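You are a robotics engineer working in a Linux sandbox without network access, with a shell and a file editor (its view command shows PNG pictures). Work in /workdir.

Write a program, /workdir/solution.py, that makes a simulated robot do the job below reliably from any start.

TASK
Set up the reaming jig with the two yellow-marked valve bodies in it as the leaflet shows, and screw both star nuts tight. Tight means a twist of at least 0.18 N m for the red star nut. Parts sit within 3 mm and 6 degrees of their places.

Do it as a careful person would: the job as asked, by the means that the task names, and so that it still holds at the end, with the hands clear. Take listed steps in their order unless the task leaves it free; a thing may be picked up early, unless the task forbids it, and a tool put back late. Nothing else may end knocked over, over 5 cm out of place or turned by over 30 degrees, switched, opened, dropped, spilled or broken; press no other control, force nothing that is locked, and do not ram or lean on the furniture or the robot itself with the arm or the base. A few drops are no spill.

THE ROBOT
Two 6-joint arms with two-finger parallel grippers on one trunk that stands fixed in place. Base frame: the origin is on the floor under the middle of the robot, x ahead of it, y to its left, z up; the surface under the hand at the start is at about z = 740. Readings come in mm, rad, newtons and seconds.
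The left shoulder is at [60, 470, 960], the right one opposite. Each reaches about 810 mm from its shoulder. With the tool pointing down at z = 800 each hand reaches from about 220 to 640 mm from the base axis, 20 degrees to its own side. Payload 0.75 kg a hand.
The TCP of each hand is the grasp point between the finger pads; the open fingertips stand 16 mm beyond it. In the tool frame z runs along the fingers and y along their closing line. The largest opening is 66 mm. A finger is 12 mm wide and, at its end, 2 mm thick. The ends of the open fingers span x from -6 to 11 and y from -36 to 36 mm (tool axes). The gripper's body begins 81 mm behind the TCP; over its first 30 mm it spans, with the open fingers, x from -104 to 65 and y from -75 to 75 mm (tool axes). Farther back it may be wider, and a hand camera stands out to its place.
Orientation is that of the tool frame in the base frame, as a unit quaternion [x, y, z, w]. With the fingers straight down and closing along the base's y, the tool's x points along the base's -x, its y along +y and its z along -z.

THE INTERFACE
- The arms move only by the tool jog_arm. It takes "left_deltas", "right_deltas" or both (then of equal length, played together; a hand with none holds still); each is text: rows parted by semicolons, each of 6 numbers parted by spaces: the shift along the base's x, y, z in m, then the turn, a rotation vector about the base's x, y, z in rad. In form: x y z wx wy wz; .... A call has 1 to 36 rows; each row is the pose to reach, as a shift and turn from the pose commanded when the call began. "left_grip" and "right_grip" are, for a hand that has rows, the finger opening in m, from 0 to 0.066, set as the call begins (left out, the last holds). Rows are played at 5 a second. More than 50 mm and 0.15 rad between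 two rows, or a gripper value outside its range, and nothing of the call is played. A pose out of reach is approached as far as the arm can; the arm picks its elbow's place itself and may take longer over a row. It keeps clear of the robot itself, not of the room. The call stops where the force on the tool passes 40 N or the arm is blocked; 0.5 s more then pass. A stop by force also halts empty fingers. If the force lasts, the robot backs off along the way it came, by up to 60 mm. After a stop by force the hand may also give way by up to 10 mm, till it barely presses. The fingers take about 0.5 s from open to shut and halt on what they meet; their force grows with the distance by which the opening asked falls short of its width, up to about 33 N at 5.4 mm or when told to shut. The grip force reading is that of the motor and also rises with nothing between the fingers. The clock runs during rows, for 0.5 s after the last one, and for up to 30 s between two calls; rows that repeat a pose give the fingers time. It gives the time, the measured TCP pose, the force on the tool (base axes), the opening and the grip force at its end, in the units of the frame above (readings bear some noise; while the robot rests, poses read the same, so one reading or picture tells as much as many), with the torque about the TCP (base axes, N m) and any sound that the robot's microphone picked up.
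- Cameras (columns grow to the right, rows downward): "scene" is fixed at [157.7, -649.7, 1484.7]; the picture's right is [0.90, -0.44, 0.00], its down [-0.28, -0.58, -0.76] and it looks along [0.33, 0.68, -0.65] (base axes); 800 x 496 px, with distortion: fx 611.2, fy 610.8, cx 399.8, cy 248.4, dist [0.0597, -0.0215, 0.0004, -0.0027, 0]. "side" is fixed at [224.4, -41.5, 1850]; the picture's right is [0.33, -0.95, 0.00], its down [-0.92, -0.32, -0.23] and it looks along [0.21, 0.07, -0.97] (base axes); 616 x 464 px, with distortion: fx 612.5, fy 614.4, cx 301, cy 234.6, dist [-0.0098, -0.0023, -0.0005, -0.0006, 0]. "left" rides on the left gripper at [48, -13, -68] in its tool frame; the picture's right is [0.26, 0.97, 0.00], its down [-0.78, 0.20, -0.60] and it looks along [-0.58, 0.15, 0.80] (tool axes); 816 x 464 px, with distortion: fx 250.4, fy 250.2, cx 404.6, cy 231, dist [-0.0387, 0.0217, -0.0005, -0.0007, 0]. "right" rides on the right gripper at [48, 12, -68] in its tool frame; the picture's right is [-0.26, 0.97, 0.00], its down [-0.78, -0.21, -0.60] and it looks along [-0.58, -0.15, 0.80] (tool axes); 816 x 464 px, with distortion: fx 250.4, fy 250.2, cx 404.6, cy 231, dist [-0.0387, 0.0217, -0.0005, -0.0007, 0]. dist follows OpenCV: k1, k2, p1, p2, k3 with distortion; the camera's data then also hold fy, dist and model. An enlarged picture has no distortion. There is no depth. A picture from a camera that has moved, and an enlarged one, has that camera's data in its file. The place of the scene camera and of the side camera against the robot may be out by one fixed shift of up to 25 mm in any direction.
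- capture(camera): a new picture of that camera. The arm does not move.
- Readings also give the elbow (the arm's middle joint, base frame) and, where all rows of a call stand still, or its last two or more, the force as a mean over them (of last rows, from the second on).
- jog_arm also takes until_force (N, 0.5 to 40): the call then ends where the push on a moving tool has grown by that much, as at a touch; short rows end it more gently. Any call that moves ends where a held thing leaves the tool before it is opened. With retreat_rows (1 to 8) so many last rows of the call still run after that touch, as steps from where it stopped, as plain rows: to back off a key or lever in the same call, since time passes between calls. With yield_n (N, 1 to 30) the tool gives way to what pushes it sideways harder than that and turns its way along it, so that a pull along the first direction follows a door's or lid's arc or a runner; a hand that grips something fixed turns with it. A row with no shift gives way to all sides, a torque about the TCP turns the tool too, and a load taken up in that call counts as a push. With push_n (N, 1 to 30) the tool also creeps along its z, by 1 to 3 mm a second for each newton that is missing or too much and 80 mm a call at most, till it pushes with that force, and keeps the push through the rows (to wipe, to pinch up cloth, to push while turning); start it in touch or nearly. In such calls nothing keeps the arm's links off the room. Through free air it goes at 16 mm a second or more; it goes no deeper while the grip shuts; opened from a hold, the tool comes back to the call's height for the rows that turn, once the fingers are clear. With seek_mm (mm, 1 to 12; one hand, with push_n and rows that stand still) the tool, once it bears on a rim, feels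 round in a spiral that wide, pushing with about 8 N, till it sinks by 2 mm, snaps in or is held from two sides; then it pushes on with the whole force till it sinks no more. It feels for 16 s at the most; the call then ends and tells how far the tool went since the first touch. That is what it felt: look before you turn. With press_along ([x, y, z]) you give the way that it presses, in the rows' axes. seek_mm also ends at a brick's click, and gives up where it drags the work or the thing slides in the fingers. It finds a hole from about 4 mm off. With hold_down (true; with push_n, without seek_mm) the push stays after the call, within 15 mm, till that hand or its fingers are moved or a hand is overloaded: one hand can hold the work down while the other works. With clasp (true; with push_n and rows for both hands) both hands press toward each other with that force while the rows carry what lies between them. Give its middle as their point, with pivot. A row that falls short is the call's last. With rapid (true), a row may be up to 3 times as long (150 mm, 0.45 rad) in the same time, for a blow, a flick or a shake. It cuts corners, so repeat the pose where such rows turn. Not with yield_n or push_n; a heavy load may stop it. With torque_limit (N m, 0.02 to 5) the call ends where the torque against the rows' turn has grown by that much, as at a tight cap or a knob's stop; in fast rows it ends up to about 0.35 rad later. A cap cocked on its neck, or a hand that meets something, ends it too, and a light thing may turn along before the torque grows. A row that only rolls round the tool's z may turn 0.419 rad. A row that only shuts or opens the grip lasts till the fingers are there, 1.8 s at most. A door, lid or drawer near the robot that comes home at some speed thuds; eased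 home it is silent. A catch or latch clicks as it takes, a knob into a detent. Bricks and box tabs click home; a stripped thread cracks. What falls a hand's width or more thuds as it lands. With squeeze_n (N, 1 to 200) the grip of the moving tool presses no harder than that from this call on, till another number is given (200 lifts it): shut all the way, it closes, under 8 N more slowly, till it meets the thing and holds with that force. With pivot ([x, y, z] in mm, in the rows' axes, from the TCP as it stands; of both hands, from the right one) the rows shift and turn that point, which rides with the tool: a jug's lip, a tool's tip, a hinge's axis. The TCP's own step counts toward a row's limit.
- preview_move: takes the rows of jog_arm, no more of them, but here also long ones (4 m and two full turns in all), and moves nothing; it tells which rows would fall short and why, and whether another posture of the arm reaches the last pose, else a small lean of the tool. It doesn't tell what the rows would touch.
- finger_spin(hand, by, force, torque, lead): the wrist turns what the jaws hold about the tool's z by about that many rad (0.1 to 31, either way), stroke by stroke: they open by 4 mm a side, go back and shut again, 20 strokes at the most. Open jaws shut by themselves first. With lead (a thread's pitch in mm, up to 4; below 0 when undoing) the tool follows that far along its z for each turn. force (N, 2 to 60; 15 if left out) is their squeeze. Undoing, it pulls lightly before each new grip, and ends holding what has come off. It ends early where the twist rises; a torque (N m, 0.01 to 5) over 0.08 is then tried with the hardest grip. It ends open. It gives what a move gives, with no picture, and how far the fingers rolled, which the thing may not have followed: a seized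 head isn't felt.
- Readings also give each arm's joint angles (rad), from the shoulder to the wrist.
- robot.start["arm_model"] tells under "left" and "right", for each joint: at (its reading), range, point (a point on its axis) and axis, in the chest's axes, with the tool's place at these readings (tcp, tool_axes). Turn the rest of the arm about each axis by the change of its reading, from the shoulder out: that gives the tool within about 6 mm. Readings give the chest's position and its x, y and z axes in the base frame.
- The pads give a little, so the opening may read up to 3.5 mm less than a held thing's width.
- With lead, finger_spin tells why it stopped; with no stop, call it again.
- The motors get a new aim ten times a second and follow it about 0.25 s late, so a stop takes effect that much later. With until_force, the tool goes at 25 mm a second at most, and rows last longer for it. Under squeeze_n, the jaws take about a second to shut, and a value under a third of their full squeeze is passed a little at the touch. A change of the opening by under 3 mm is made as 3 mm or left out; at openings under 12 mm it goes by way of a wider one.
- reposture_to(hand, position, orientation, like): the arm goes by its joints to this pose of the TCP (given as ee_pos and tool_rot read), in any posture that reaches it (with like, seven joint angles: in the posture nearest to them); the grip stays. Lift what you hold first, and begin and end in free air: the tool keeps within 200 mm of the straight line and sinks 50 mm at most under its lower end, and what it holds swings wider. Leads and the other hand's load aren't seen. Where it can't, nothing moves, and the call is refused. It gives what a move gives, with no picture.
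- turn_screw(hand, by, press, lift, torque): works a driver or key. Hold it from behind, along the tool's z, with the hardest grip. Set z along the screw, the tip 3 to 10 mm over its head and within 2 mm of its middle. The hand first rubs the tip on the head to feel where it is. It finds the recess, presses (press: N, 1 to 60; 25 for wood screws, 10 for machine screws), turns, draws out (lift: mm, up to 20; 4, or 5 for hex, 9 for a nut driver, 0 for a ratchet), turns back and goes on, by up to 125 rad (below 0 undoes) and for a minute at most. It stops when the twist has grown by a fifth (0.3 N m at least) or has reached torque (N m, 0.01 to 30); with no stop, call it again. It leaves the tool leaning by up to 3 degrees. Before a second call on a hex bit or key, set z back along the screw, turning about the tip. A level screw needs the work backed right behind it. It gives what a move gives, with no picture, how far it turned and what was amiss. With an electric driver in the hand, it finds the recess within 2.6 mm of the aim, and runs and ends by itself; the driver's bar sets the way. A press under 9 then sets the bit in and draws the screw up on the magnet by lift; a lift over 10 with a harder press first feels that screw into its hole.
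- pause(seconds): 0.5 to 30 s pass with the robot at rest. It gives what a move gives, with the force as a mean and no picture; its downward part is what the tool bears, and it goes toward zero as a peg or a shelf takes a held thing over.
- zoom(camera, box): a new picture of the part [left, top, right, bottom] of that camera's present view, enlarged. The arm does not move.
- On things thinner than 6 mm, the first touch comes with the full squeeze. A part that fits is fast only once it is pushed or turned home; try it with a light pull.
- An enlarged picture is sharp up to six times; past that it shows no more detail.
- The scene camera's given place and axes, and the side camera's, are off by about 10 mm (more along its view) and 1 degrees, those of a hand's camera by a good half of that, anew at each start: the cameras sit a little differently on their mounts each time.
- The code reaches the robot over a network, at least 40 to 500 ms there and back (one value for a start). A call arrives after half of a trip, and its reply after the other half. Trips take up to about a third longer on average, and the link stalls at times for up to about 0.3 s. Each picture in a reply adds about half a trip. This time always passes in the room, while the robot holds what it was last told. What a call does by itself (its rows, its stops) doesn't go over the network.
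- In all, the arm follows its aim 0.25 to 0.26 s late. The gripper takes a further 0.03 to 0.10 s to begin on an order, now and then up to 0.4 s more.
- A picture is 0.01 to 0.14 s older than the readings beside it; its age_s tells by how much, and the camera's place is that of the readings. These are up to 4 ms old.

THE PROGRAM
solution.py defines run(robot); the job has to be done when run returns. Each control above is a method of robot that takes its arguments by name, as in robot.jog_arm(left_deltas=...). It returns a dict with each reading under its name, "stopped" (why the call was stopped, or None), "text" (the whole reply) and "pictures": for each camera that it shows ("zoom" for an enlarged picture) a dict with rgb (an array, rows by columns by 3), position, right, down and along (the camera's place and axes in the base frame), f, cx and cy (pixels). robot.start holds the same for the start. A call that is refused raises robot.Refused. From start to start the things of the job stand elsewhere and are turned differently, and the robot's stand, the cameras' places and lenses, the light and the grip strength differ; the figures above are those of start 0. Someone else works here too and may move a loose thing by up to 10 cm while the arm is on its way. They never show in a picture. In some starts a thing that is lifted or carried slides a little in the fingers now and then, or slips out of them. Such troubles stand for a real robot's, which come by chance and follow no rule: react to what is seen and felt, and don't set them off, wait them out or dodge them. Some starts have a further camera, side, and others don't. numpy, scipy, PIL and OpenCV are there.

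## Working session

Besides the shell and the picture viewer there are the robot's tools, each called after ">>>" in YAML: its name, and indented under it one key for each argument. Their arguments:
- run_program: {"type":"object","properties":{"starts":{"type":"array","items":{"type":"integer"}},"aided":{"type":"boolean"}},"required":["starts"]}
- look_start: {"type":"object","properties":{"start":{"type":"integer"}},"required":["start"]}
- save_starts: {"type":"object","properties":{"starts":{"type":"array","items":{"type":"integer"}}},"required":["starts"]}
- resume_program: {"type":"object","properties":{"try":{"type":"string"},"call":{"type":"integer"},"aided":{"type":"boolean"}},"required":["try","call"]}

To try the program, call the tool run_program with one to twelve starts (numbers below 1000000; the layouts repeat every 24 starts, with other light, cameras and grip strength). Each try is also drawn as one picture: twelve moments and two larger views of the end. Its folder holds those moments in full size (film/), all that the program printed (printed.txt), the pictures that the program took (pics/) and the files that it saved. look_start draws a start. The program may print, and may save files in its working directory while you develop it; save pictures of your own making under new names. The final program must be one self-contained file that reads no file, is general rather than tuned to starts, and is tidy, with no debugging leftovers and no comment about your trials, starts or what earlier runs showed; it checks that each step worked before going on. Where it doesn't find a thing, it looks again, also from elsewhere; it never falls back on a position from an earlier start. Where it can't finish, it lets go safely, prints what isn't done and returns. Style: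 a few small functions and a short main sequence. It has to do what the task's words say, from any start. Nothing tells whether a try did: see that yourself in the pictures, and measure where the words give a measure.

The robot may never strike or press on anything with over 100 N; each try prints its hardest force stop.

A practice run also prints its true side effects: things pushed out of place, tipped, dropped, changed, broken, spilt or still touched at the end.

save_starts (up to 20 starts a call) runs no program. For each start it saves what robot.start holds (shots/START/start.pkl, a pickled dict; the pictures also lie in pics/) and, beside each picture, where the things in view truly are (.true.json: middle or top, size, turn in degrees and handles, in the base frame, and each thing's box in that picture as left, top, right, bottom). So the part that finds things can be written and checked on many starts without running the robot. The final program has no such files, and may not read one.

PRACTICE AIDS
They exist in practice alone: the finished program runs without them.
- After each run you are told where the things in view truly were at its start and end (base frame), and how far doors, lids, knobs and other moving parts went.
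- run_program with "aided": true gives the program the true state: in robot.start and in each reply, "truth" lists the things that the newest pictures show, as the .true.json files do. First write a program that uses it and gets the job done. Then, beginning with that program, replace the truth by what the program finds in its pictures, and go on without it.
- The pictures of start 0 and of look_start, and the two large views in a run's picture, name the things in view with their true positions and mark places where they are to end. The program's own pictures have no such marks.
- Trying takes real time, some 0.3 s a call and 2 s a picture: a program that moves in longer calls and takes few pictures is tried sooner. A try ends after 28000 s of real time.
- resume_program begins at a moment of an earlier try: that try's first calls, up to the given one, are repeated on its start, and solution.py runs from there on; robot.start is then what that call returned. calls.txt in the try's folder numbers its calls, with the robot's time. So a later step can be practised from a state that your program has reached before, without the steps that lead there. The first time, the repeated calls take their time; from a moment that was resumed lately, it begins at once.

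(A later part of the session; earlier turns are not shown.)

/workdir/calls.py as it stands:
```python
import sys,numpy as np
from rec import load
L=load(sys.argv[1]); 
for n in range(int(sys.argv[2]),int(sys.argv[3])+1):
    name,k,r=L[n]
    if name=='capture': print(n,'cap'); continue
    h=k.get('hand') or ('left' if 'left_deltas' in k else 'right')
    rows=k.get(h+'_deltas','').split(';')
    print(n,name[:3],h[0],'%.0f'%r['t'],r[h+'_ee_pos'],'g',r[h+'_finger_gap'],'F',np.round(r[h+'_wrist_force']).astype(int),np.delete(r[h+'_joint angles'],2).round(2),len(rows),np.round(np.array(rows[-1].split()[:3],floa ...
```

>>> run_program:
  starts: [312,313,314,315,316,317,318,319,320,321,322,323]

```text
start 312: the program ran to its end; ended at 1787 s after 768 calls; force stops 0; side effects: none; picture: runs/042_start312/film.png
truly, at the start (base frame, mm): black vee block middle [440.0, 266.0, 753.0], turned -36.0 degrees; black vee block middle [339.0, 455.0, 753.0], turned -50.0 degrees; black vee block middle [586.0, 361.0, 753.0], turned -173.0 degrees; black vee block middle [396.0, 320.0, 753.0], turned -159.0 degrees; black vee block middle [584.0, 189.0, 753.0], turned -132.0 degrees; black vee block middle [559.0, 239.0, 753.0], turned -32.0 degrees; blue bridge plate middle [321.0, 114.0, 746.0], turned 66.0 degrees; yellow-marked valve body middle [676.0, -318.0, 765.0], turned -8.0 degrees; guide pillar middle [510.0, 345.0, 789.0], turned -90.0 degrees; knurled guide bush middle [519.0, -195.0, 751.0], turned 137.0 degrees; thick brass washer middle [404.0, -147.0, 744.0], turned 130.0 degrees; yellow-marked valve body middle [589.0, -61.0, 765.0], turned -95.0 degrees; guide pillar middle [510.0, 295.0, 789.0], turned -90.0 degrees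; knurled guide bush middle [349.0, -209.0, 751.0], turned 164.0 degrees; thick brass washer middle [326.0, -117.0, 744.0], turned 162.0 degrees; red star nut middle [409.0, -257.0, 750.0], turned 25.0 degrees
truly, at the end (base frame, mm): black vee block middle [443.0, 100.0, 766.0], turned 90.0 degrees; black vee block middle [471.0, -27.0, 766.0], turned 0.0 degrees; black vee block middle [471.0, 27.0, 766.0], turned 180.0 degrees; black vee block middle [470.0, 73.0, 766.0], turned 0.0 degrees; black vee block middle [470.0, 127.0, 766.0], turned 0.0 degrees; black vee block middle [443.0, 1.0, 766.0], turned -90.0 degrees; blue bridge plate middle [471.0, 50.0, 829.0], turned 90.0 degrees; yellow-marked valve body middle [458.0, 100.0, 798.0], turned -90.0 degrees; guide pillar middle [470.0, -82.0, 792.0], turned -104.0 degrees; knurled guide bush middle [471.0, 0.0, 835.0], turned 159.0 degrees; thick brass washer middle [470.0, -52.0, 839.0], turned 146.0 degrees; yellow-marked valve body middle [459.0, 0.0, 798.0], turned -90.0 degrees; guide pillar middle [470.0, 182.0, 792.0], turned -156.0 degrees; knurled guide bush middle [471.0, 101.0, 836.0], turned 45.0 degrees; thick brass washer middle [471.0, 152.0, 839.0], turned 177.0 degrees; red star nut middle [470.0, -52.0, 853.0], turned -121.0 degrees

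start 313: the program ran to its end; ended at 1518 s after 780 calls; force stops 0; side effects: none; picture: runs/042_start313/film.png
truly, at the start (base frame, mm): black vee block middle [293.0, 398.0, 753.0], turned 46.0 degrees; black vee block middle [277.0, 334.0, 753.0], turned 38.0 degrees; black vee block middle [395.0, 322.0, 753.0], turned -154.0 degrees; black vee block middle [572.0, 189.0, 753.0], turned 48.0 degrees; black vee block middle [583.0, 247.0, 753.0], turned 165.0 degrees; black vee block middle [545.0, 300.0, 753.0], turned -92.0 degrees; blue bridge plate middle [307.0, 146.0, 746.0], turned 107.0 degrees; yellow-marked valve body middle [591.0, 118.0, 765.0], turned 158.0 degrees; guide pillar middle [486.0, 402.0, 789.0], turned -114.0 degrees; knurled guide bush middle [371.0, -340.0, 751.0], turned -121.0 degrees; thick brass washer middle [325.0, -41.0, 744.0], turned -75.0 degrees; yellow-marked valve body middle [495.0, -200.0, 765.0], turned -69.0 degrees; guide pillar middle [465.0, 356.0, 789.0], turned -114.0 degrees; knurled guide bush middle [573.0, -259.0, 751.0], turned 154.0 degrees; thick brass washer middle [268.0, -274.0, 744.0], turned -80.0 degrees; red star nut middle [399.0, -130.0, 750.0], turned 37.0 degrees
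truly, at the end (base frame, mm): black vee block middle [443.0, 150.0, 766.0], turned -90.0 degrees; black vee block middle [470.0, 123.0, 766.0], turned 0.0 degrees; black vee block middle [470.0, 77.0, 766.0], turned -180.0 degrees; black vee block middle [470.0, 177.0, 766.0], turned 180.0 degrees; black vee block middle [443.0, 51.0, 766.0], turned 90.0 degrees; black vee block middle [470.0, 23.0, 766.0], turned -180.0 degrees; blue bridge plate middle [471.0, 100.0, 829.0], turned 90.0 degrees; yellow-marked valve body middle [458.0, 150.0, 798.0], turned -90.0 degrees; guide pillar middle [470.0, 232.0, 792.0], turned 166.0 degrees; knurled guide bush middle [471.0, 50.0, 835.0], turned 107.0 degrees; thick brass washer middle [471.0, -2.0, 839.0], turned -123.0 degrees; yellow-marked valve body middle [458.0, 51.0, 798.0], turned -90.0 degrees; guide pillar middle [470.0, -32.0, 792.0], turned 16.0 degrees; knurled guide bush middle [471.0, 149.0, 836.0], turned -142.0 degrees; thick brass washer middle [471.0, 202.0, 839.0], turned -164.0 degrees; red star nut middle [470.0, 202.0, 853.0], turned 78.0 degrees

start 314: the program ran to its end; ended at 2018 s after 909 calls; force stops 0; side effects: none; picture: runs/042_start314/film.png
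truly, at the start (base frame, mm): black vee block middle [407.0, 309.0, 753.0], turned -144.0 degrees; black vee block middle [408.0, 178.0, 753.0], turned 175.0 degrees; black vee block middle [621.0, 234.0, 753.0], turned -79.0 degrees; black vee block middle [626.0, 166.0, 753.0], turned 52.0 degrees; black vee block middle [325.0, 189.0, 753.0], turned 52.0 degrees; black vee block middle [358.0, 385.0, 753.0], turned 12.0 degrees; blue bridge plate middle [395.0, -37.0, 746.0], turned -75.0 degrees; yellow-marked valve body middle [633.0, 37.0, 765.0], turned 159.0 degrees; guide pillar middle [535.0, 361.0, 789.0], turned -98.0 degrees; knurled guide bush middle [568.0, -153.0, 751.0], turned 133.0 degrees; thick brass washer middle [549.0, -412.0, 744.0], turned -97.0 degrees; yellow-marked valve body middle [477.0, -297.0, 765.0], turned 11.0 degrees; guide pillar middle [528.0, 312.0, 789.0], turned -98.0 degrees; knurled guide bush middle [376.0, -226.0, 751.0], turned 166.0 degrees; thick brass washer middle [607.0, -57.0, 744.0], turned -131.0 degrees; red star nut middle [300.0, 23.0, 750.0], turned 115.0 degrees
truly, at the end (base frame, mm): black vee block middle [493.0, 0.0, 766.0], turned 90.0 degrees; black vee block middle [520.0, -27.0, 766.0], turned -180.0 degrees; black vee block middle [520.0, 27.0, 766.0], turned -180.0 degrees; black vee block middle [493.0, 100.0, 766.0], turned 90.0 degrees; black vee block middle [520.0, 127.0, 766.0], turned 0.0 degrees; black vee block middle [520.0, 73.0, 766.0], turned 180.0 degrees; blue bridge plate middle [520.0, 51.0, 829.0], turned -90.0 degrees; yellow-marked valve body middle [508.0, 0.0, 798.0], turned -90.0 degrees; guide pillar middle [520.0, -82.0, 792.0], turned -122.0 degrees; knurled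 guide bush middle [520.0, 101.0, 835.0], turned 145.0 degrees; thick brass washer middle [520.0, 152.0, 839.0], turned -38.0 degrees; yellow-marked valve body middle [508.0, 100.0, 798.0], turned -90.0 degrees; guide pillar middle [520.0, 182.0, 791.0], turned -164.0 degrees; knurled guide bush middle [520.0, 1.0, 836.0], turned 31.0 degrees; thick brass washer middle [519.0, -52.0, 839.0], turned -22.0 degrees; red star nut middle [520.0, -52.0, 853.0], turned 69.0 degrees

start 315: the program ran to its end; ended at 1677 s after 791 calls; force stops 0; side effects: none; picture: runs/042_start315/film.png
truly, at the start (base frame, mm): black vee block middle [558.0, 127.0, 753.0], turned 141.0 degrees; black vee block middle [480.0, 413.0, 753.0], turned -133.0 degrees; black vee block middle [393.0, 347.0, 753.0], turned 140.0 degrees; black vee block middle [299.0, 192.0, 753.0], turned 51.0 degrees; black vee block middle [320.0, 438.0, 753.0], turned 49.0 degrees; black vee block middle [419.0, 228.0, 753.0], turned 152.0 degrees; blue bridge plate middle [314.0, 11.0, 746.0], turned 113.0 degrees; yellow-marked valve body middle [462.0, -202.0, 765.0], turned 91.0 degrees; guide pillar middle [570.0, 312.0, 789.0], turned -100.0 degrees; knurled guide bush middle [460.0, -331.0, 751.0], turned -101.0 degrees; thick brass washer middle [567.0, 13.0, 744.0], turned -174.0 degrees; yellow-marked valve body middle [697.0, -163.0, 765.0], turned 118.0 degrees; guide pillar middle [561.0, 263.0, 789.0], turned -100.0 degrees; knurled guide bush middle [542.0, -231.0, 751.0], turned -71.0 degrees; thick brass washer middle [342.0, -342.0, 744.0], turned 8.0 degrees; red star nut middle [389.0, -356.0, 750.0], turned 84.0 degrees
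truly, at the end (base frame, mm): black vee block middle [470.0, 23.0, 766.0], turned 179.0 degrees; black vee block middle [470.0, 77.0, 766.0], turned 179.0 degrees; black vee block middle [470.0, -22.0, 766.0], turned 0.0 degrees; black vee block middle [443.0, 50.0, 766.0], turned 89.0 degrees; black vee block middle [443.0, -49.0, 766.0], turned -90.0 degrees; black vee block middle [470.0, -77.0, 766.0], turned 0.0 degrees; blue bridge plate middle [470.0, 0.0, 829.0], turned 90.0 degrees; yellow-marked valve body middle [458.0, 50.0, 798.0], turned -91.0 degrees; guide pillar middle [470.0, 132.0, 791.0], turned -173.0 degrees; knurled guide bush middle [470.0, 51.0, 836.0], turned 43.0 degrees; thick brass washer middle [471.0, 102.0, 839.0], turned 142.0 degrees; yellow-marked valve body middle [458.0, -49.0, 798.0], turned -90.0 degrees; guide pillar middle [470.0, -132.0, 791.0], turned -120.0 degrees; knurled guide bush middle [470.0, -49.0, 835.0], turned -57.0 degrees; thick brass washer middle [471.0, -102.0, 839.0], turned 129.0 degrees; red star nut middle [470.0, 102.0, 853.0], turned -117.0 degrees

start 316: the program ran to its end; ended at 1727 s after 789 calls; force stops 0; side effects: none; picture: runs/042_start316/film.png
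truly, at the start (base frame, mm): black vee block middle [369.0, 46.0, 753.0], turned -142.0 degrees; black vee block middle [392.0, 233.0, 753.0], turned 11.0 degrees; black vee block middle [395.0, 143.0, 753.0], turned 124.0 degrees; black vee block middle [616.0, -79.0, 753.0], turned 112.0 degrees; black vee block middle [442.0, 281.0, 753.0], turned 0.0 degrees; black vee block middle [353.0, 141.0, 753.0], turned 70.0 degrees; blue bridge plate middle [380.0, -154.0, 746.0], turned -86.0 degrees; yellow-marked valve body middle [594.0, -169.0, 765.0], turned -151.0 degrees; guide pillar middle [624.0, 259.0, 789.0], turned -77.0 degrees; knurled guide bush middle [444.0, -124.0, 751.0], turned 137.0 degrees; thick brass washer middle [485.0, -300.0, 744.0], turned 146.0 degrees; yellow-marked valve body middle [723.0, -403.0, 765.0], turned -28.0 degrees; guide pillar middle [635.0, 210.0, 789.0], turned -77.0 degrees; knurled guide bush middle [464.0, -353.0, 751.0], turned 125.0 degrees; thick brass washer middle [460.0, -451.0, 744.0], turned 79.0 degrees; red star nut middle [309.0, -144.0, 750.0], turned 19.0 degrees
truly, at the end (base frame, mm): black vee block middle [521.0, -127.0, 766.0], turned -180.0 degrees; black vee block middle [493.0, -99.0, 766.0], turned -90.0 degrees; black vee block middle [520.0, -73.0, 766.0], turned 0.0 degrees; black vee block middle [493.0, 1.0, 766.0], turned 90.0 degrees; black vee block middle [520.0, 28.0, 766.0], turned 0.0 degrees; black vee block middle [520.0, -26.0, 766.0], turned 0.0 degrees; blue bridge plate middle [520.0, -50.0, 829.0], turned 90.0 degrees; yellow-marked valve body middle [508.0, 1.0, 798.0], turned -90.0 degrees; guide pillar middle [520.0, -182.0, 791.0], turned -97.0 degrees; knurled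 guide bush middle [521.0, -100.0, 835.0], turned 174.0 degrees; thick brass washer middle [520.0, -152.0, 839.0], turned 168.0 degrees; yellow-marked valve body middle [509.0, -99.0, 798.0], turned -90.0 degrees; guide pillar middle [520.0, 82.0, 792.0], turned -111.0 degrees; knurled guide bush middle [521.0, 0.0, 836.0], turned 4.0 degrees; thick brass washer middle [521.0, 52.0, 839.0], turned 33.0 degrees; red star nut middle [520.0, -152.0, 853.0], turned 77.0 degrees

start 317: the program ran to its end; ended at 1778 s after 854 calls; force stops 0; side effects: none; picture: runs/042_start317/film.png
truly, at the start (base frame, mm): black vee block middle [475.0, 329.0, 753.0], turned 99.0 degrees; black vee block middle [606.0, 92.0, 753.0], turned 79.0 degrees; black vee block middle [390.0, 161.0, 753.0], turned -93.0 degrees; black vee block middle [607.0, -75.0, 753.0], turned 131.0 degrees; black vee block middle [328.0, 117.0, 753.0], turned -65.0 degrees; black vee block middle [443.0, 66.0, 753.0], turned -122.0 degrees; blue bridge plate middle [396.0, -127.0, 746.0], turned 91.0 degrees; yellow-marked valve body middle [557.0, -307.0, 765.0], turned 158.0 degrees; guide pillar middle [542.0, 244.0, 789.0], turned -99.0 degrees; knurled guide bush middle [614.0, -135.0, 751.0], turned 60.0 degrees; thick brass washer middle [623.0, -207.0, 744.0], turned 150.0 degrees; yellow-marked valve body middle [503.0, -422.0, 765.0], turned -148.0 degrees; guide pillar middle [535.0, 195.0, 789.0], turned -99.0 degrees; knurled guide bush middle [327.0, -218.0, 751.0], turned -88.0 degrees; thick brass washer middle [312.0, -316.0, 744.0], turned 5.0 degrees; red star nut middle [397.0, -492.0, 750.0], turned -59.0 degrees
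truly, at the end (base frame, mm): black vee block middle [521.0, 27.0, 766.0], turned -180.0 degrees; black vee block middle [493.0, -99.0, 766.0], turned -90.0 degrees; black vee block middle [521.0, -27.0, 766.0], turned -180.0 degrees; black vee block middle [493.0, 1.0, 766.0], turned 90.0 degrees; black vee block middle [520.0, -127.0, 766.0], turned 180.0 degrees; black vee block middle [521.0, -73.0, 766.0], turned 0.0 degrees; blue bridge plate middle [520.0, -50.0, 829.0], turned 90.0 degrees; yellow-marked valve body middle [509.0, 0.0, 798.0], turned -90.0 degrees; guide pillar middle [520.0, -182.0, 791.0], turned -136.0 degrees; knurled guide bush middle [520.0, -99.0, 835.0], turned 104.0 degrees; thick brass washer middle [520.0, -152.0, 839.0], turned 171.0 degrees; yellow-marked valve body middle [509.0, -100.0, 798.0], turned -90.0 degrees; guide pillar middle [520.0, 82.0, 791.0], turned -126.0 degrees; knurled guide bush middle [520.0, 1.0, 836.0], turned 112.0 degrees; thick brass washer middle [520.0, 52.0, 839.0], turned -138.0 degrees; red star nut middle [520.0, 52.0, 853.0], turned -166.0 degrees

start 318: the program ran to its end; ended at 1899 s after 874 calls; force stops 0; side effects: none; picture: runs/042_start318/film.png
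truly, at the start (base frame, mm): black vee block middle [396.0, 274.0, 753.0], turned -125.0 degrees; black vee block middle [389.0, 425.0, 753.0], turned -139.0 degrees; black vee block middle [437.0, 460.0, 753.0], turned -24.0 degrees; black vee block middle [491.0, 306.0, 753.0], turned -40.0 degrees; black vee block middle [309.0, 195.0, 753.0], turned -42.0 degrees; black vee block middle [486.0, 244.0, 753.0], turned 39.0 degrees; blue bridge plate middle [403.0, 40.0, 746.0], turned -83.0 degrees; yellow-marked valve body middle [646.0, -244.0, 765.0], turned 149.0 degrees; guide pillar middle [635.0, 331.0, 789.0], turned -111.0 degrees; knurled guide bush middle [323.0, -46.0, 751.0], turned 176.0 degrees; thick brass washer middle [441.0, -291.0, 744.0], turned -160.0 degrees; yellow-marked valve body middle [451.0, -376.0, 765.0], turned 151.0 degrees; guide pillar middle [617.0, 284.0, 789.0], turned -111.0 degrees; knurled guide bush middle [359.0, -181.0, 751.0], turned 76.0 degrees; thick brass washer middle [513.0, -139.0, 744.0], turned -69.0 degrees; red star nut middle [506.0, -263.0, 750.0], turned 118.0 degrees
truly, at the end (base frame, mm): black vee block middle [493.0, 1.0, 766.0], turned 90.0 degrees; black vee block middle [520.0, 127.0, 766.0], turned 0.0 degrees; black vee block middle [520.0, 28.0, 766.0], turned -180.0 degrees; black vee block middle [521.0, -27.0, 766.0], turned -180.0 degrees; black vee block middle [520.0, 73.0, 766.0], turned 180.0 degrees; black vee block middle [493.0, 101.0, 766.0], turned -90.0 degrees; blue bridge plate middle [520.0, 50.0, 829.0], turned -90.0 degrees; yellow-marked valve body middle [509.0, 1.0, 798.0], turned -90.0 degrees; guide pillar middle [520.0, 182.0, 791.0], turned 172.0 degrees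; knurled guide bush middle [521.0, -1.0, 835.0], turned -139.0 degrees; thick brass washer middle [520.0, 152.0, 839.0], turned -139.0 degrees; yellow-marked valve body middle [508.0, 100.0, 798.0], turned -90.0 degrees; guide pillar middle [520.0, -82.0, 792.0], turned -165.0 degrees; knurled guide bush middle [521.0, 100.0, 836.0], turned 92.0 degrees; thick brass washer middle [521.0, -51.0, 839.0], turned -85.0 degrees; red star nut middle [520.0, 152.0, 853.0], turned 178.0 degrees

start 319: the program ran to its end; ended at 1994 s after 918 calls; force stops 0; side effects: none; picture: runs/042_start319/film.png
truly, at the start (base frame, mm): black vee block middle [338.0, 211.0, 753.0], turned -23.0 degrees; black vee block middle [624.0, 265.0, 753.0], turned -160.0 degrees; black vee block middle [382.0, 127.0, 753.0], turned -14.0 degrees; black vee block middle [620.0, -239.0, 753.0], turned 9.0 degrees; black vee block middle [526.0, 213.0, 753.0], turned -65.0 degrees; black vee block middle [574.0, 60.0, 753.0], turned -87.0 degrees; blue bridge plate middle [370.0, -150.0, 746.0], turned -89.0 degrees; yellow-marked valve body middle [724.0, -294.0, 765.0], turned 6.0 degrees; guide pillar middle [464.0, 105.0, 789.0], turned -104.0 degrees; knurled guide bush middle [700.0, -421.0, 751.0], turned -63.0 degrees; thick brass washer middle [649.0, -329.0, 744.0], turned -133.0 degrees; yellow-marked valve body middle [431.0, -502.0, 765.0], turned 58.0 degrees; guide pillar middle [452.0, 57.0, 789.0], turned -104.0 degrees; knurled guide bush middle [309.0, -155.0, 751.0], turned -151.0 degrees; thick brass washer middle [381.0, -420.0, 744.0], turned 75.0 degrees; red star nut middle [378.0, -339.0, 750.0], turned -166.0 degrees
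truly, at the end (base frame, mm): black vee block middle [520.0, -73.0, 766.0], turned 0.0 degrees; black vee block middle [493.0, -100.0, 766.0], turned 90.0 degrees; black vee block middle [520.0, -173.0, 766.0], turned 180.0 degrees; black vee block middle [520.0, -127.0, 766.0], turned 0.0 degrees; black vee block middle [520.0, -227.0, 766.0], turned 180.0 degrees; black vee block middle [493.0, -200.0, 766.0], turned -90.0 degrees; blue bridge plate middle [521.0, -150.0, 829.0], turned -90.0 degrees; yellow-marked valve body middle [508.0, -200.0, 798.0], turned -90.0 degrees; guide pillar middle [520.0, -282.0, 792.0], turned -32.0 degrees; knurled guide bush middle [521.0, -200.0, 835.0], turned -45.0 degrees; thick brass washer middle [521.0, -48.0, 839.0], turned -100.0 degrees; yellow-marked valve body middle [508.0, -100.0, 798.0], turned -90.0 degrees; guide pillar middle [520.0, -18.0, 792.0], turned 172.0 degrees; knurled guide bush middle [521.0, -99.0, 836.0], turned -118.0 degrees; red star nut middle [520.0, -252.0, 853.0], turned -2.0 degrees; red star nut middle [520.0, -48.0, 853.0], turned -86.0 degrees

start 320: the program ran to its end; ended at 2180 s after 1025 calls; force stops 1, the hardest at 40 N; side effects: none; picture: runs/042_start320/film.png
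truly, at the start (base frame, mm): black vee block middle [459.0, 187.0, 753.0], turned -26.0 degrees; black vee block middle [624.0, 406.0, 753.0], turned -20.0 degrees; black vee block middle [461.0, 111.0, 753.0], turned 148.0 degrees; black vee block middle [491.0, 496.0, 753.0], turned -75.0 degrees; black vee block middle [651.0, 100.0, 753.0], turned -54.0 degrees; black vee block middle [673.0, 339.0, 753.0], turned 38.0 degrees; blue bridge plate middle [385.0, 36.0, 746.0], turned -93.0 degrees; yellow-marked valve body middle [657.0, 39.0, 765.0], turned 4.0 degrees; guide pillar middle [517.0, 354.0, 789.0], turned -120.0 degrees; knurled guide bush middle [612.0, -267.0, 751.0], turned 105.0 degrees; thick brass washer middle [597.0, -177.0, 744.0], turned -129.0 degrees; yellow-marked valve body middle [755.0, -189.0, 765.0], turned 95.0 degrees; guide pillar middle [491.0, 310.0, 789.0], turned -120.0 degrees; knurled guide bush middle [467.0, -264.0, 751.0], turned 31.0 degrees; thick brass washer middle [493.0, -186.0, 744.0], turned 51.0 degrees; red star nut middle [388.0, -263.0, 750.0], turned -106.0 degrees
truly, at the end (base frame, mm): black vee block middle [570.0, 177.0, 766.0], turned 180.0 degrees; black vee block middle [570.0, 123.0, 766.0], turned 180.0 degrees; black vee block middle [543.0, 50.0, 766.0], turned -90.0 degrees; black vee block middle [570.0, 23.0, 766.0], turned 0.0 degrees; black vee block middle [543.0, 150.0, 766.0], turned -90.0 degrees; black vee block middle [570.0, 77.0, 766.0], turned 0.0 degrees; blue bridge plate middle [571.0, 100.0, 829.0], turned -90.0 degrees; yellow-marked valve body middle [559.0, 50.0, 798.0], turned -90.0 degrees; guide pillar middle [570.0, 232.0, 792.0], turned 165.0 degrees; knurled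 guide bush middle [571.0, 150.0, 836.0], turned 175.0 degrees; thick brass washer middle [570.0, -2.0, 839.0], turned -136.0 degrees; yellow-marked valve body middle [558.0, 150.0, 798.0], turned -90.0 degrees; guide pillar middle [570.0, -32.0, 792.0], turned -75.0 degrees; knurled guide bush middle [571.0, 51.0, 835.0], turned 121.0 degrees; thick brass washer middle [570.0, 202.0, 839.0], turned 82.0 degrees; red star nut middle [570.0, -2.0, 853.0], turned 141.0 degrees

start 321: the program ran to its end; ended at 1602 s after 749 calls; force stops 0; side effects: none; picture: runs/042_start321/film.png
truly, at the start (base frame, mm): black vee block middle [586.0, 166.0, 753.0], turned -105.0 degrees; black vee block middle [370.0, -12.0, 753.0], turned 21.0 degrees; black vee block middle [425.0, 228.0, 753.0], turned 63.0 degrees; black vee block middle [490.0, 215.0, 753.0], turned 96.0 degrees; black vee block middle [278.0, 166.0, 753.0], turned -156.0 degrees; black vee block middle [427.0, 183.0, 753.0], turned -24.0 degrees; blue bridge plate middle [295.0, -26.0, 746.0], turned 86.0 degrees; yellow-marked valve body middle [604.0, -74.0, 765.0], turned -71.0 degrees; guide pillar middle [523.0, 336.0, 789.0], turned -116.0 degrees; knurled guide bush middle [562.0, -228.0, 751.0], turned 54.0 degrees; thick brass washer middle [455.0, -351.0, 744.0], turned -87.0 degrees; yellow-marked valve body middle [572.0, -364.0, 765.0], turned -43.0 degrees; guide pillar middle [501.0, 291.0, 789.0], turned -116.0 degrees; knurled guide bush middle [280.0, -347.0, 751.0], turned 168.0 degrees; thick brass washer middle [318.0, -227.0, 744.0], turned -24.0 degrees; red star nut middle [421.0, -279.0, 750.0], turned 60.0 degrees
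truly, at the end (base frame, mm): black vee block middle [470.0, 23.0, 766.0], turned -180.0 degrees; black vee block middle [470.0, -23.0, 766.0], turned 0.0 degrees; black vee block middle [470.0, 77.0, 766.0], turned -180.0 degrees; black vee block middle [443.0, 50.0, 766.0], turned -90.0 degrees; black vee block middle [443.0, -49.0, 766.0], turned -90.0 degrees; black vee block middle [471.0, -77.0, 766.0], turned 0.0 degrees; blue bridge plate middle [470.0, 0.0, 829.0], turned 90.0 degrees; yellow-marked valve body middle [459.0, -49.0, 798.0], turned -90.0 degrees; guide pillar middle [470.0, 132.0, 791.0], turned 171.0 degrees; knurled guide bush middle [471.0, -49.0, 835.0], turned 70.0 degrees; thick brass washer middle [471.0, 102.0, 839.0], turned -58.0 degrees; yellow-marked valve body middle [458.0, 50.0, 798.0], turned -90.0 degrees; guide pillar middle [470.0, -132.0, 791.0], turned 135.0 degrees; knurled guide bush middle [470.0, 50.0, 836.0], turned -15.0 degrees; thick brass washer middle [471.0, -102.0, 839.0], turned -25.0 degrees; red star nut middle [470.0, 102.0, 853.0], turned -52.0 degrees

start 322: the program ran to its end; ended at 1617 s after 766 calls; force stops 0; side effects: none; picture: runs/042_start322/film.png
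truly, at the start (base frame, mm): black vee block middle [356.0, 300.0, 753.0], turned 176.0 degrees; black vee block middle [311.0, 258.0, 753.0], turned -7.0 degrees; black vee block middle [442.0, 179.0, 753.0], turned 172.0 degrees; black vee block middle [550.0, -55.0, 753.0], turned -173.0 degrees; black vee block middle [565.0, 107.0, 753.0], turned -98.0 degrees; black vee block middle [375.0, 101.0, 753.0], turned -93.0 degrees; blue bridge plate middle [285.0, -77.0, 746.0], turned 83.0 degrees; yellow-marked valve body middle [470.0, -216.0, 765.0], turned 110.0 degrees; guide pillar middle [532.0, 299.0, 789.0], turned -66.0 degrees; knurled guide bush middle [538.0, -448.0, 751.0], turned 145.0 degrees; thick brass washer middle [285.0, -305.0, 744.0], turned 152.0 degrees; yellow-marked valve body middle [470.0, -348.0, 765.0], turned 54.0 degrees; guide pillar middle [553.0, 254.0, 789.0], turned -66.0 degrees; knurled guide bush middle [579.0, -104.0, 751.0], turned 164.0 degrees; thick brass washer middle [359.0, -83.0, 744.0], turned 47.0 degrees; red star nut middle [269.0, -362.0, 750.0], turned -104.0 degrees
truly, at the end (base frame, mm): black vee block middle [470.0, 77.0, 766.0], turned 1.0 degrees; black vee block middle [443.0, -49.0, 766.0], turned 90.0 degrees; black vee block middle [470.0, -23.0, 766.0], turned 0.0 degrees; black vee block middle [470.0, 23.0, 766.0], turned 1.0 degrees; black vee block middle [443.0, 50.0, 766.0], turned -89.0 degrees; black vee block middle [470.0, -77.0, 766.0], turned -180.0 degrees; blue bridge plate middle [471.0, 0.0, 829.0], turned -90.0 degrees; yellow-marked valve body middle [458.0, -49.0, 798.0], turned -90.0 degrees; guide pillar middle [470.0, -132.0, 792.0], turned -23.0 degrees; knurled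 guide bush middle [471.0, 51.0, 836.0], turned -85.0 degrees; thick brass washer middle [471.0, -102.0, 839.0], turned -137.0 degrees; yellow-marked valve body middle [458.0, 51.0, 798.0], turned -89.0 degrees; guide pillar middle [470.0, 132.0, 792.0], turned -126.0 degrees; knurled guide bush middle [471.0, -50.0, 835.0], turned 49.0 degrees; thick brass washer middle [471.0, 102.0, 839.0], turned 65.0 degrees; red star nut middle [470.0, 102.0, 853.0], turned 94.0 degrees

start 323: the program ran to its end; ended at 1753 s after 716 calls; force stops 0; side effects: none; picture: runs/042_start323/film.png
truly, at the start (base frame, mm): black vee block middle [509.0, 203.0, 753.0], turned -91.0 degrees; black vee block middle [360.0, 160.0, 753.0], turned 76.0 degrees; black vee block middle [560.0, 310.0, 753.0], turned -139.0 degrees; black vee block middle [278.0, 110.0, 753.0], turned 152.0 degrees; black vee block middle [541.0, 93.0, 753.0], turned -46.0 degrees; black vee block middle [277.0, 161.0, 753.0], turned -49.0 degrees; blue bridge plate middle [289.0, -153.0, 746.0], turned 77.0 degrees; yellow-marked valve body middle [564.0, -303.0, 765.0], turned -180.0 degrees; guide pillar middle [413.0, 327.0, 789.0], turned -109.0 degrees; knurled guide bush middle [429.0, -382.0, 751.0], turned -37.0 degrees; thick brass washer middle [515.0, -456.0, 744.0], turned 157.0 degrees; yellow-marked valve body middle [402.0, -289.0, 765.0], turned -24.0 degrees; guide pillar middle [396.0, 279.0, 789.0], turned -109.0 degrees; knurled guide bush middle [372.0, -379.0, 751.0], turned 105.0 degrees; thick brass washer middle [381.0, 37.0, 744.0], turned -129.0 degrees; red star nut middle [293.0, -385.0, 750.0], turned 13.0 degrees
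truly, at the end (base frame, mm): black vee block middle [470.0, 77.0, 766.0], turned 0.0 degrees; black vee block middle [470.0, 23.0, 766.0], turned 0.0 degrees; black vee block middle [443.0, -50.0, 766.0], turned 91.0 degrees; black vee block middle [470.0, -77.0, 766.0], turned -179.0 degrees; black vee block middle [443.0, 50.0, 766.0], turned -90.0 degrees; black vee block middle [470.0, -23.0, 766.0], turned 1.0 degrees; blue bridge plate middle [471.0, 0.0, 829.0], turned -90.0 degrees; yellow-marked valve body middle [458.0, -49.0, 798.0], turned -89.0 degrees; guide pillar middle [470.0, -132.0, 792.0], turned -126.0 degrees; knurled guide bush middle [471.0, 51.0, 836.0], turned 171.0 degrees; thick brass washer middle [471.0, -102.0, 839.0], turned -153.0 degrees; yellow-marked valve body middle [458.0, 51.0, 798.0], turned -90.0 degrees; guide pillar middle [470.0, 132.0, 792.0], turned -170.0 degrees; knurled guide bush middle [471.0, -49.0, 835.0], turned -129.0 degrees; thick brass washer middle [471.0, 102.0, 839.0], turned -161.0 degrees; red star nut middle [470.0, -102.0, 853.0], turned 43.0 degrees
```

```bash
cd /workdir; for d in runs/042_*; do echo "== $d"; grep -E "TROUBLE|NOTE DONE|NOTE FAIL|NOTE sunk" $d/log.txt | cut -c1-150; cat $d/printed.txt | tail -3;  awk '/MOVE/{if(n>2)print "   tries",k,n,c; k=$4" "$5; n=0; c=$1} /lower/{n++} END{if(n>2)print "   tries",k,n,c}' $d/log.txt; done
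```

```text
== runs/042_start312
 320   656 TROUBLE the valve body lies otherwise
 580  1296 NOTE sunk 6.70 0.07 0.02 0.07
 719  1677 NOTE sunk 8.23 0.16 0.36 0.38
 762  1773 NOTE sunk 7.67 0.28 0.65 0.65
 764  1774 NOTE DONE
   tries vee block 4 116
== runs/042_start313
 561  1049 NOTE sunk 6.70 0.04 0.10 0.04
 731  1433 NOTE sunk 8.28 0.21 0.38 0.50
 774  1506 NOTE sunk 7.67 0.25 0.41 0.44
 776  1507 NOTE DONE
== runs/042_start314
  82   190 TROUBLE the vee block has gone
 225   459 TROUBLE stopped in row 4 (right hand): the held thing left the tool; the commanded pose is now the measured one
 429   880 TROUBLE stopped in row 4 (right hand): the held thing left the tool; the commanded pose is now the measured one
 747  1610 NOTE sunk 6.70 0.03 0.06 0.09
 861  1915 NOTE sunk 8.21 0.11 0.33 0.34
 902  2000 NOTE sunk 7.53 0.18 0.41 0.35
 904  2002 NOTE DONE
== runs/042_start315
  85   176 TROUBLE stopped in row 6 (left hand): the held thing left the tool; the commanded pose is now the measured one
 624  1272 NOTE sunk 6.70 0.06 0.05 0.04
 740  1576 NOTE sunk 8.37 0.09 0.38 0.35
 785  1663 NOTE sunk 7.67 0.22 0.62 0.58
 787  1664 NOTE DONE
== runs/042_start316
 616  1298 NOTE sunk 6.70 0.08 0.09 0.00
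 736  1616 NOTE sunk 8.37 0.09 0.34 0.38
 782  1710 NOTE sunk 7.57 0.28 0.37 0.44
 784  1711 NOTE DONE
== runs/042_start317
 679  1365 NOTE sunk 6.70 0.10 0.05 0.04
 801  1674 NOTE sunk 8.32 0.09 0.34 0.40
 847  1762 NOTE sunk 7.55 0.22 0.40 0.63
 849  1763 NOTE DONE
== runs/042_start318
 242   481 TROUBLE the valve body has gone
 542  1070 TROUBLE the star nut lies otherwise
 546  1080 TROUBLE the star nut lies otherwise
 550  1088 TROUBLE the star nut lies otherwise
 554  1098 TROUBLE the star nut lies otherwise
 638  1347 NOTE sunk 6.70 0.02 0.04 0.06
 828  1798 NOTE sunk 8.28 0.14 0.33 0.40
 868  1884 NOTE sunk 7.67 0.28 0.50 0.61
 870  1886 NOTE DONE
== runs/042_start319
 147   332 TROUBLE the vee block has gone
 189   404 TROUBLE the vee block is askew in the fingers
 203   429 TROUBLE the vee block lies otherwise
 760  1592 NOTE sunk 6.70 0.06 0.08 0.03
 870  1898 NOTE sunk 8.32 0.09 0.35 0.51
 911  1976 NOTE sunk 7.50 0.26 0.57 0.53
 913  1978 NOTE DONE
   tries vee block 3 316
== runs/042_start320
 151   304 TROUBLE the vee block has gone
 294   572 TROUBLE stopped in row 5 (left hand): the force on the tool passed its limit at 40 N (the readings are from after the stop); the commanded 
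 340   672 TROUBLE stopped in row 18 (right hand): the arm was blocked; the commanded pose is now the measured one
 721  1510 NOTE sunk 6.70 0.04 0.03 0.05
 976  2077 NOTE sunk 8.28 0.27 0.34 0.37
1019  2164 NOTE sunk 7.78 0.26 0.40 0.49
1021  2165 NOTE DONE
   tries guide bush 3 418
== runs/042_start321
  42    99 TROUBLE stopped in row 4 (left hand): the held thing left the tool; the commanded pose is now the measured one
 580  1191 NOTE sunk 6.70 0.04 0.03 0.05
 703  1506 NOTE sunk 8.37 0.08 0.35 0.35
 743  1587 NOTE sunk 7.62 0.21 0.34 0.36
 745  1589 NOTE DONE
== runs/042_start322
  35    86 TROUBLE the vee block has gone
 171   310 TROUBLE the vee block is not in its seat
 601  1214 NOTE sunk 6.70 0.06 0.03 0.05
 717  1519 NOTE sunk 8.26 0.07 0.45 0.48
 760  1603 NOTE sunk 7.57 0.20 0.51 0.57
 762  1605 NOTE DONE
== runs/042_start323
 444   962 TROUBLE stopped in row 15 (right hand): the held thing left the tool; the commanded pose is now the measured one
 555  1312 NOTE sunk 6.70 0.07 0.04 0.02
 667  1641 NOTE sunk 8.32 0.09 0.33 0.37
 710  1737 NOTE sunk 7.62 0.24 0.38 0.39
 712  1738 NOTE DONE
```

```bash
cd /workdir; awk '$1>=536 && $1<=566' runs/042_start318/log.txt | cut -c1-220; echo; awk '$1>=268 && $1<=362' runs/042_start320/log.txt | cut -c1-260; python calls.py 042_start320 286 297;  python calls.py 042_start320 334 343
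```

```text
 537  1053    cal 0.95 [-0.1 0.4 0.5] [0.3 -0.1 -0.1] 3.16
 537  1053   seat 0.91 [0.3 -0.2 -1.0] 1.08
 537  1053 MOVE star nut <360.3 -271.4 739.0 y0.0 t0.2> [102.0 10.0] <513.9 -63.3 850.9 y-90.1 t0.0> right 35 0.87 <366.8 -266.5 762.9 y-142.4 t23.0> <505.7 -64.4 874.8 y7.4 t23.0>
 542  1070    cal 0.34 [0.9 1.1 -0.9] [0.0 -0.1 -0.1] 2.12
 542  1070   fits 0.76 0.74 0.87
 542  1070   locate <360.3 -271.4 739.0 y0.0 t0.2> <362.3 -271.6 758.9 y0.0 t0.4> 0.87
 542  1070 TROUBLE the star nut lies otherwise
 542  1070 MOVE star nut <362.3 -271.6 758.9 y88.7 t0.4> relay <347.0 -197.0 756.4 y135.0 t90.0> right 35 19.27 <358.3 -266.1 760.6 y126.2 t44.6> <348.2 -198.2 763.2 y135.0 t45.0>
 546  1080   fits 0.37 0.48 0.74
 546  1080   locate <362.3 -271.6 758.9 y88.7 t0.4> <360.7 -271.6 739.1 y88.7 t1.1> 0.74
 546  1080 TROUBLE the star nut lies otherwise
 546  1080 MOVE star nut <360.7 -271.6 739.1 y-3.6 t1.1> [102.0 10.0] <513.9 -63.3 850.9 y-90.1 t0.0> right 35 0.86 <368.4 -269.7 763.0 y-169.0 t22.4> <505.7 -64.4 874.8 y7.4 t23.0>
 550  1088   fits 0.72 0.73 0.83
 550  1088   locate <360.7 -271.6 739.1 y-3.6 t1.1> <361.8 -272.3 759.1 y-3.6 t0.8> 0.83
 550  1088 TROUBLE the star nut lies otherwise
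 550  1088 MOVE star nut <361.8 -272.3 759.1 y32.8 t0.8> relay <347.0 -197.0 756.4 y135.0 t90.0> right 35 19.20 <366.2 -277.4 760.9 y-49.5 t44.2> <348.2 -198.2 763.2 y135.0 t45.0>
 554  1098    cal 0.49 [-0.7 -0.8 2.2] [0.2 0.1 0.1] 6.43
 554  1098   fits 0.48 0.50 0.76
 554  1098   locate <361.8 -272.3 759.1 y32.8 t0.8> <361.1 -272.2 738.6 y32.8 t1.5> 0.76
 554  1098 TROUBLE the star nut lies otherwise
 554  1098 NOTE step back star nut the star nut lies otherwise
 554  1098 MOVE star nut <361.1 -272.2 738.6 y51.2 t1.5> [102.0 10.0] <513.9 -63.3 850.9 y-90.1 t0.0> right 35 0.86 <364.8 -265.2 762.5 y-113.3 t22.2> <505.7 -64.4 874.8 y7.4 t23.0>
 558  1107    cal 0.11 [0.7 0.7 -0.7] [-0.0 -0.1 -0.1] 1.14
 558  1107   fits 0.70 0.71 0.78
 558  1107   locate <361.1 -272.2 738.6 y51.2 t1.5> <361.5 -271.1 739.0 y51.2 t1.5> 0.70
 561  1112   gripped 32.30 35 [0.6 1.1 0.0]
 565  1120    cal 0.94 [2.0 0.5 -0.8] [0.0 -0.3 -0.2] 5.84
 565  1120   in hand 0.95 [-0.6 -0.2 0.8] [0.4 1.7 0.2] 32.30

 271   531    cal 0.77 [0.4 0.2 -0.2] [0.0 0.1 0.1] 0.96
 271   531   in hand 0.88 [0.8 -0.0 -3.0] [0.1 -0.6 -0.0] 10.80
 280   544   lower [-0.5 -0.4 -30.7] [-1.3 -1.4 -24.6] [-1.1 -0.5 -18.6] [1.0 -1.1 -14.6] [0.6 0.1 -11.9] [0.6 0.3 -8.5] [0.4 0.9 -5.9] [-0.3 0.6 -0.3] [-0.7 0.9 -0.2] [-1.5 1.0 0.2]
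 283   548    cal 0.76 [0.3 0.4 -0.3] [0.2 -0.0 0.1] 2.13
 283   548   seat 0.94 [0.3 -0.4 -0.0] 0.58
 283   548 MOVE valve body <641.9 28.4 741.4 y4.0 t0.3> relay <388.0 248.0 739.2 y-45.0 t0.0> left 27 9.00 <637.5 32.6 796.5 y139.3 t41.2> <388.0 253.9 794.3 y90.0 t41.0>
 287   559    cal 0.83 [-1.0 0.2 0.0] [0.2 0.0 -0.1] 3.77
 287   559   fits 0.71 0.70 0.36 0.41 0.42 0.58 0.34 0.30
 287   559   locate <641.9 28.4 741.4 y4.0 t0.3> <642.3 28.0 740.9 y4.2 t0.3> 0.71
 290   564    settle [-1.1 0.5 -1.7]
 291   566    settle [0.9 -1.3 3.0]
 292   568   gripped 26.70 27 [1.1 -1.2 3.3]
 294   572 TROUBLE stopped in row 5 (left hand): the force on the tool passed its limit at 40 N (the readings are from after the stop); the commanded pose is now the measured one
 299   584    cal 0.75 [-1.3 0.0 0.0] [0.0 0.1 0.1] 2.65
 299   584   in hand 0.66 [-1.1 0.1 2.3] [-0.5 -7.6 -0.9] 26.70
 303   591   lower [-4.2 -6.6 -10.9] [0.2 -1.0 -2.8] [0.3 -0.3 -1.0] [0.2 -0.1 -1.1] [-0.0 0.1 -1.0]
 305   594 MOVE valve body <368.8 239.9 740.2 y89.6 t0.1> [50.0 10.0] <557.6 26.9 773.0 y-90.2 t0.0> left 27 1.40 <373.4 231.5 792.3 y119.6 t30.1> <552.9 35.1 825.2 y-60.2 t30.0>
 309   604    cal 1.00 [-0.9 0.3 -0.9] [-0.1 0.1 0.1] 1.96
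 309   604   fits 0.84 0.85 0.54 0.54 0.61 0.62 0.59 0.53
 309   604   locate <368.8 239.9 740.2 y89.6 t0.1> <369.6 239.8 740.6 y89.7 t0.3> 0.84
 312   609    settle [-1.0 0.4 0.0]
 313   611   gripped 27.50 27 [-0.6 0.4 0.2]
 317   621    cal 0.88 [-0.2 0.1 0.1] [0.2 0.4 0.1] 7.72
 317   621   in hand 0.94 [0.2 -0.4 -0.6] [-0.2 0.1 0.2] 27.50
 323   630   lower [1.8 -1.4 -20.7] [2.5 -2.6 -11.2] [-0.7 0.1 -12.6] [-0.3 -0.1 -8.0] [0.6 -0.9 -0.9] [-1.6 1.5 -0.8] [-1.8 1.6 -0.8]
 326   634    cal 0.87 [0.6 0.4 -0.1] [0.3 0.3 -0.0] 8.25
 326   634   seat 0.96 [0.7 0.6 0.7] 0.18
 326   634 MOVE valve body <730.6 -215.0 740.6 y94.0 t0.2> relay <442.0 -98.0 739.2 y135.0 t0.0> right 27 12.01 <720.0 -222.6 791.8 y49.1 t46.3> <442.0 -109.6 789.1 y90.0 t45.0>
 333   657    cal 0.29 [-0.6 3.0 -1.7] [0.1 -0.3 -0.3] 4.22
 333   657   fits 0.86 0.87 0.52 0.57 0.61 0.86 0.61 0.54
 333   657   locate <730.6 -215.0 740.6 y94.0 t0.2> <729.2 -208.8 741.5 y95.2 t0.6> 0.86
 335   661    settle [0.4 1.4 1.1]
 337   664    settle [0.8 -0.6 0.3]
 338   666   gripped 28.40 27 [-0.3 -0.4 -0.4]
 340   672 TROUBLE stopped in row 18 (right hand): the arm was blocked; the commanded pose is now the measured one
 345   681   in hand 0.85 [2.0 0.2 3.0] [0.0 4.8 -0.5] 26.70
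 350   690   lower [6.7 -3.8 -13.3] [0.7 0.0 -7.4] [1.6 0.5 -3.9] [1.3 -0.6 -2.8] [1.1 -0.7 -2.5] [1.0 -0.7 -2.6]
 352   693 MOVE valve body <409.0 -400.5 741.8 y-179.8 t0.3> relay <458.0 -82.0 739.2 y-45.0 t0.0> right 27 4.88 <410.0 -402.1 796.3 y120.2 t7.7> <458.4 -80.5 793.7 y-105.0 t8.0>
 356   700   fits 0.86 0.86 0.46 0.53 0.66 0.61 0.49 0.49
 356   700   locate <409.0 -400.5 741.8 y-179.8 t0.3> <408.2 -400.3 740.9 y179.3 t0.5> 0.86
 359   706   gripped 27.50 27 [0.9 -0.1 -0.7]
286 jog l 559 [646.4, 68.1, 837.5] g 57.0 F [0 1 1] [ 0.57  1.02  0.84  0.23  0.54 -0.26] 3 [ -1.8   1.8 -12.3] 
287 cap
288 jog l 562 [652.2, 61.1, 819.2] g 41.0 F [-7  5  0] [ 0.57  1.1   0.74  0.2   0.56 -0.22] 3 [  8.9  -8.2 -12.5] 
289 jog l 563 [656.2, 61.2, 807.8] g 41.0 F [-3  3  2] [ 0.57  1.13  0.73  0.22  0.53 -0.23] 3 [  4.7   3.1 -14.6] 
290 jog l 564 [655.1, 61.2, 804.4] g 41.0 F [-5  2  2] [ 0.57  1.13  0.73  0.22  0.53 -0.24] 2 [-4.2 -3.  -3.8] 
291 jog l 566 [653.3, 62.6, 799.6] g 41.0 F [0 1 1] [ 0.57  1.14  0.73  0.22  0.54 -0.23] 2 [-3.   1.7 -6.3] 
292 jog l 568 [653.1, 62.5, 799.3] g 26.7 F [-4  2  3] [ 0.57  1.14  0.73  0.21  0.54 -0.23] 4 [0. 0. 0.] 
293 jog l 570 [651.3, 60.9, 817.8] g 26.7 F [ 5 -3 -5] [ 0.57  1.11  0.72  0.21  0.58 -0.22] 7 [ 4.3 -3.1 52.1] 
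294 jog l 572 [645.7, 85.9, 803.8] g 26.7 F [-7  4 -1] [ 0.54  1.09  0.77  0.22  0.66 -0.28] 24 [-249.3  228.2   -4.2] stopped in row 5 (left hand): the force on the tool passed its limit a
295 jog l 576 [645.9, 83.5, 873.4] g 26.7 F [ 1  0 -6] [ 0.55  1.    0.72  0.19  0.78 -0.25] 9 [ 0.  -1.3 97.9] 
296 rep l 577 [646.0, 83.1, 873.9] g 26.7 F [ 1  0 -3] [ 0.55  1.    0.72  0.2   0.78 -0.26] 1 [] 
297 jog l 582 [366.3, 263.5, 820.7] g 26.7 F [ 3 -4 -5] [ 0.92  0.42  2.01 -0.77  1.    2.27] 21 [-282.8  179.2  -67.7] 
334 jog r 660 [734.7, -209.6, 810.7] g 41.0 F [-7 -2  2] [0.32 1.1  0.79 0.4  0.46 2.49] 3 [ 10.1  12.4 -10.6] 
335 jog r 661 [735.5, -207.8, 810.4] g 41.0 F [-8 -2  2] [0.32 1.11 0.78 0.39 0.46 2.5 ] 2 [-0.1  1.4 -0.6] 
336 jog r 663 [734.6, -206.7, 795.8] g 41.0 F [-8 -3  2] [0.32 1.14 0.78 0.42 0.44 2.47] 3 [  1.4   0.2 -13.2] 
337 jog r 664 [735.2, -206.3, 795.8] g 41.0 F [-9 -3  2] [0.32 1.14 0.77 0.42 0.44 2.47] 2 [ 0.5 -0.2 -0.6] 
338 jog r 666 [736.1, -206.5, 796.4] g 28.4 F [-7 -2  2] [0.32 1.14 0.77 0.41 0.44 2.48] 4 [0. 0. 0.] 
339 jog r 668 [735.2, -205.3, 813.0] g 27.0 F [10  3 -6] [0.32 1.12 0.75 0.38 0.49 2.51] 5 [ 2.2 -0.6 47.5] 
340 jog r 672 [502.3, -114.0, 801.2] g 26.7 F [-5 -3  0] [0.48 0.75 1.49 1.   0.71 1.56] 19 [-276.8  112.9   12.9] stopped in row 18 (right hand): the arm was blocked; the commanded pos
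341 jog r 674 [510.3, -110.3, 854.8] g 26.7 F [ 0  0 -5] [0.48 0.67 1.46 0.92 0.77 1.67] 4 [ 7.   5.6 75.4] 
342 rep r 675 [509.8, -110.3, 854.9] g 26.7 F [ 0 -1 -3] [0.48 0.67 1.46 0.92 0.77 1.67] 1 [] 
343 jog r 680 [434.6, -389.1, 830.6] g 26.7 F [ 0  0 -1] [-0.07  0.67  1.59  0.56  1.51  0.58] 16 [ -79.7 -280.4  -38.7] 
```

```bash
cd /workdir; awk '$1>=320 && $1<=345' runs/041_start229/log.txt | cut -c1-260; python calls.py 041_start229 326 336
```

```text
 320   688    cal 0.82 [0.1 0.4 -0.3] [0.0 0.2 0.0] 1.93
 320   688   seat 0.88 [-0.1 0.0 -0.4] 0.33
 320   688 MOVE valve body <622.6 -5.9 741.0 y-140.4 t0.1> relay <328.0 108.0 739.2 y-45.0 t0.0> right 27 10.94 <617.2 -8.4 796.1 y-155.4 t41.0> <330.9 102.8 794.3 y-60.0 t41.0>
 327   714   fits 0.83 0.81
 327   714   locate <622.6 -5.9 741.0 y-140.4 t0.1> <622.8 -5.7 739.7 y-139.1 t1.0> 0.83
 330   720   gripped 26.80 27 [-0.4 -0.9 -1.2]
 332   724 TROUBLE stopped in row 6 (right hand): the force on the tool passed its limit at 40 N (the readings are from after the stop); the commanded pose is now the measured one
 337   736    cal 0.71 [-0.1 0.7 -1.0] [0.2 -0.2 -0.1] 4.25
 337   736   in hand 0.75 [-0.4 -0.1 3.0] [-0.2 -4.8 0.9] 26.80
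 340   742   lower [3.9 -5.2 -11.9] [0.5 -0.6 -4.8] [0.3 1.3 -1.9] [1.0 -0.1 0.4]
 342   745 MOVE valve body <471.4 -428.4 739.2 y83.6 t0.2> [-50.0 10.0] <519.6 61.8 773.0 y-89.0 t0.0> right 27 2.25 <481.2 -424.2 790.4 y-156.3 t37.1> <510.6 56.3 824.2 y31.0 t37.0>
326 jog r 714 [607.9, -28.9, 830.0] g 57.2 F [-4 -5  1] [ 0.73  1.03  0.82 -0.33  0.62  0.57] 6 [  2.9  -2.5 -55.8] 
327 cap
328 jog r 717 [616.3, -23.7, 815.0] g 41.2 F [-7 -6  2] [ 0.72  1.09  0.76 -0.32  0.59  0.54] 3 [ 10.5   6.2 -11.7] 
329 jog r 718 [616.8, -22.9, 798.5] g 41.2 F [-6 -6  2] [ 0.72  1.13  0.75 -0.33  0.57  0.55] 3 [  0.6  -0.  -16.2] 
330 jog r 720 [617.4, -23.0, 798.8] g 26.8 F [-5 -6  2] [ 0.72  1.13  0.75 -0.32  0.56  0.55] 4 [0. 0. 0.] 
331 jog r 722 [617.6, -24.3, 819.1] g 26.8 F [ 7  6 -5] [ 0.72  1.09  0.75 -0.32  0.6   0.54] 5 [-0.6  3.4 45.7] 
332 jog r 724 [592.0, -28.9, 805.8] g 26.8 F [-2 -2 -2] [ 0.73  1.07  0.78 -0.2   0.71  0.34] 26 [-288.6  117.2   -0.8] stopped in row 6 (right hand): the force on the tool passed its limit 
333 jog r 728 [586.9, -34.2, 925.8] g 26.8 F [ 2  2 -6] [ 0.73  0.88  0.75 -0.17  0.9   0.28] 11 [ -8.4  -6.5 143.7] 
334 rep r 729 [587.2, -33.5, 926.4] g 26.8 F [ 2  1 -1] [ 0.73  0.88  0.75 -0.17  0.9   0.28] 1 [] 
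335 jog r 734 [370.1, -224.2, 835.0] g 26.8 F [ 4  1 -4] [ 0.33  0.45  1.94  0.86  1.05 -2.26] 21 [-216.1 -190.8 -103.5] 
336 jog r 736 [369.2, -224.3, 810.9] g 26.8 F [ 1 -1 -1] [ 0.33  0.51  1.94  0.89  1.02 -2.31] 4 [ -2.6  -1.2 -33.1] 
```

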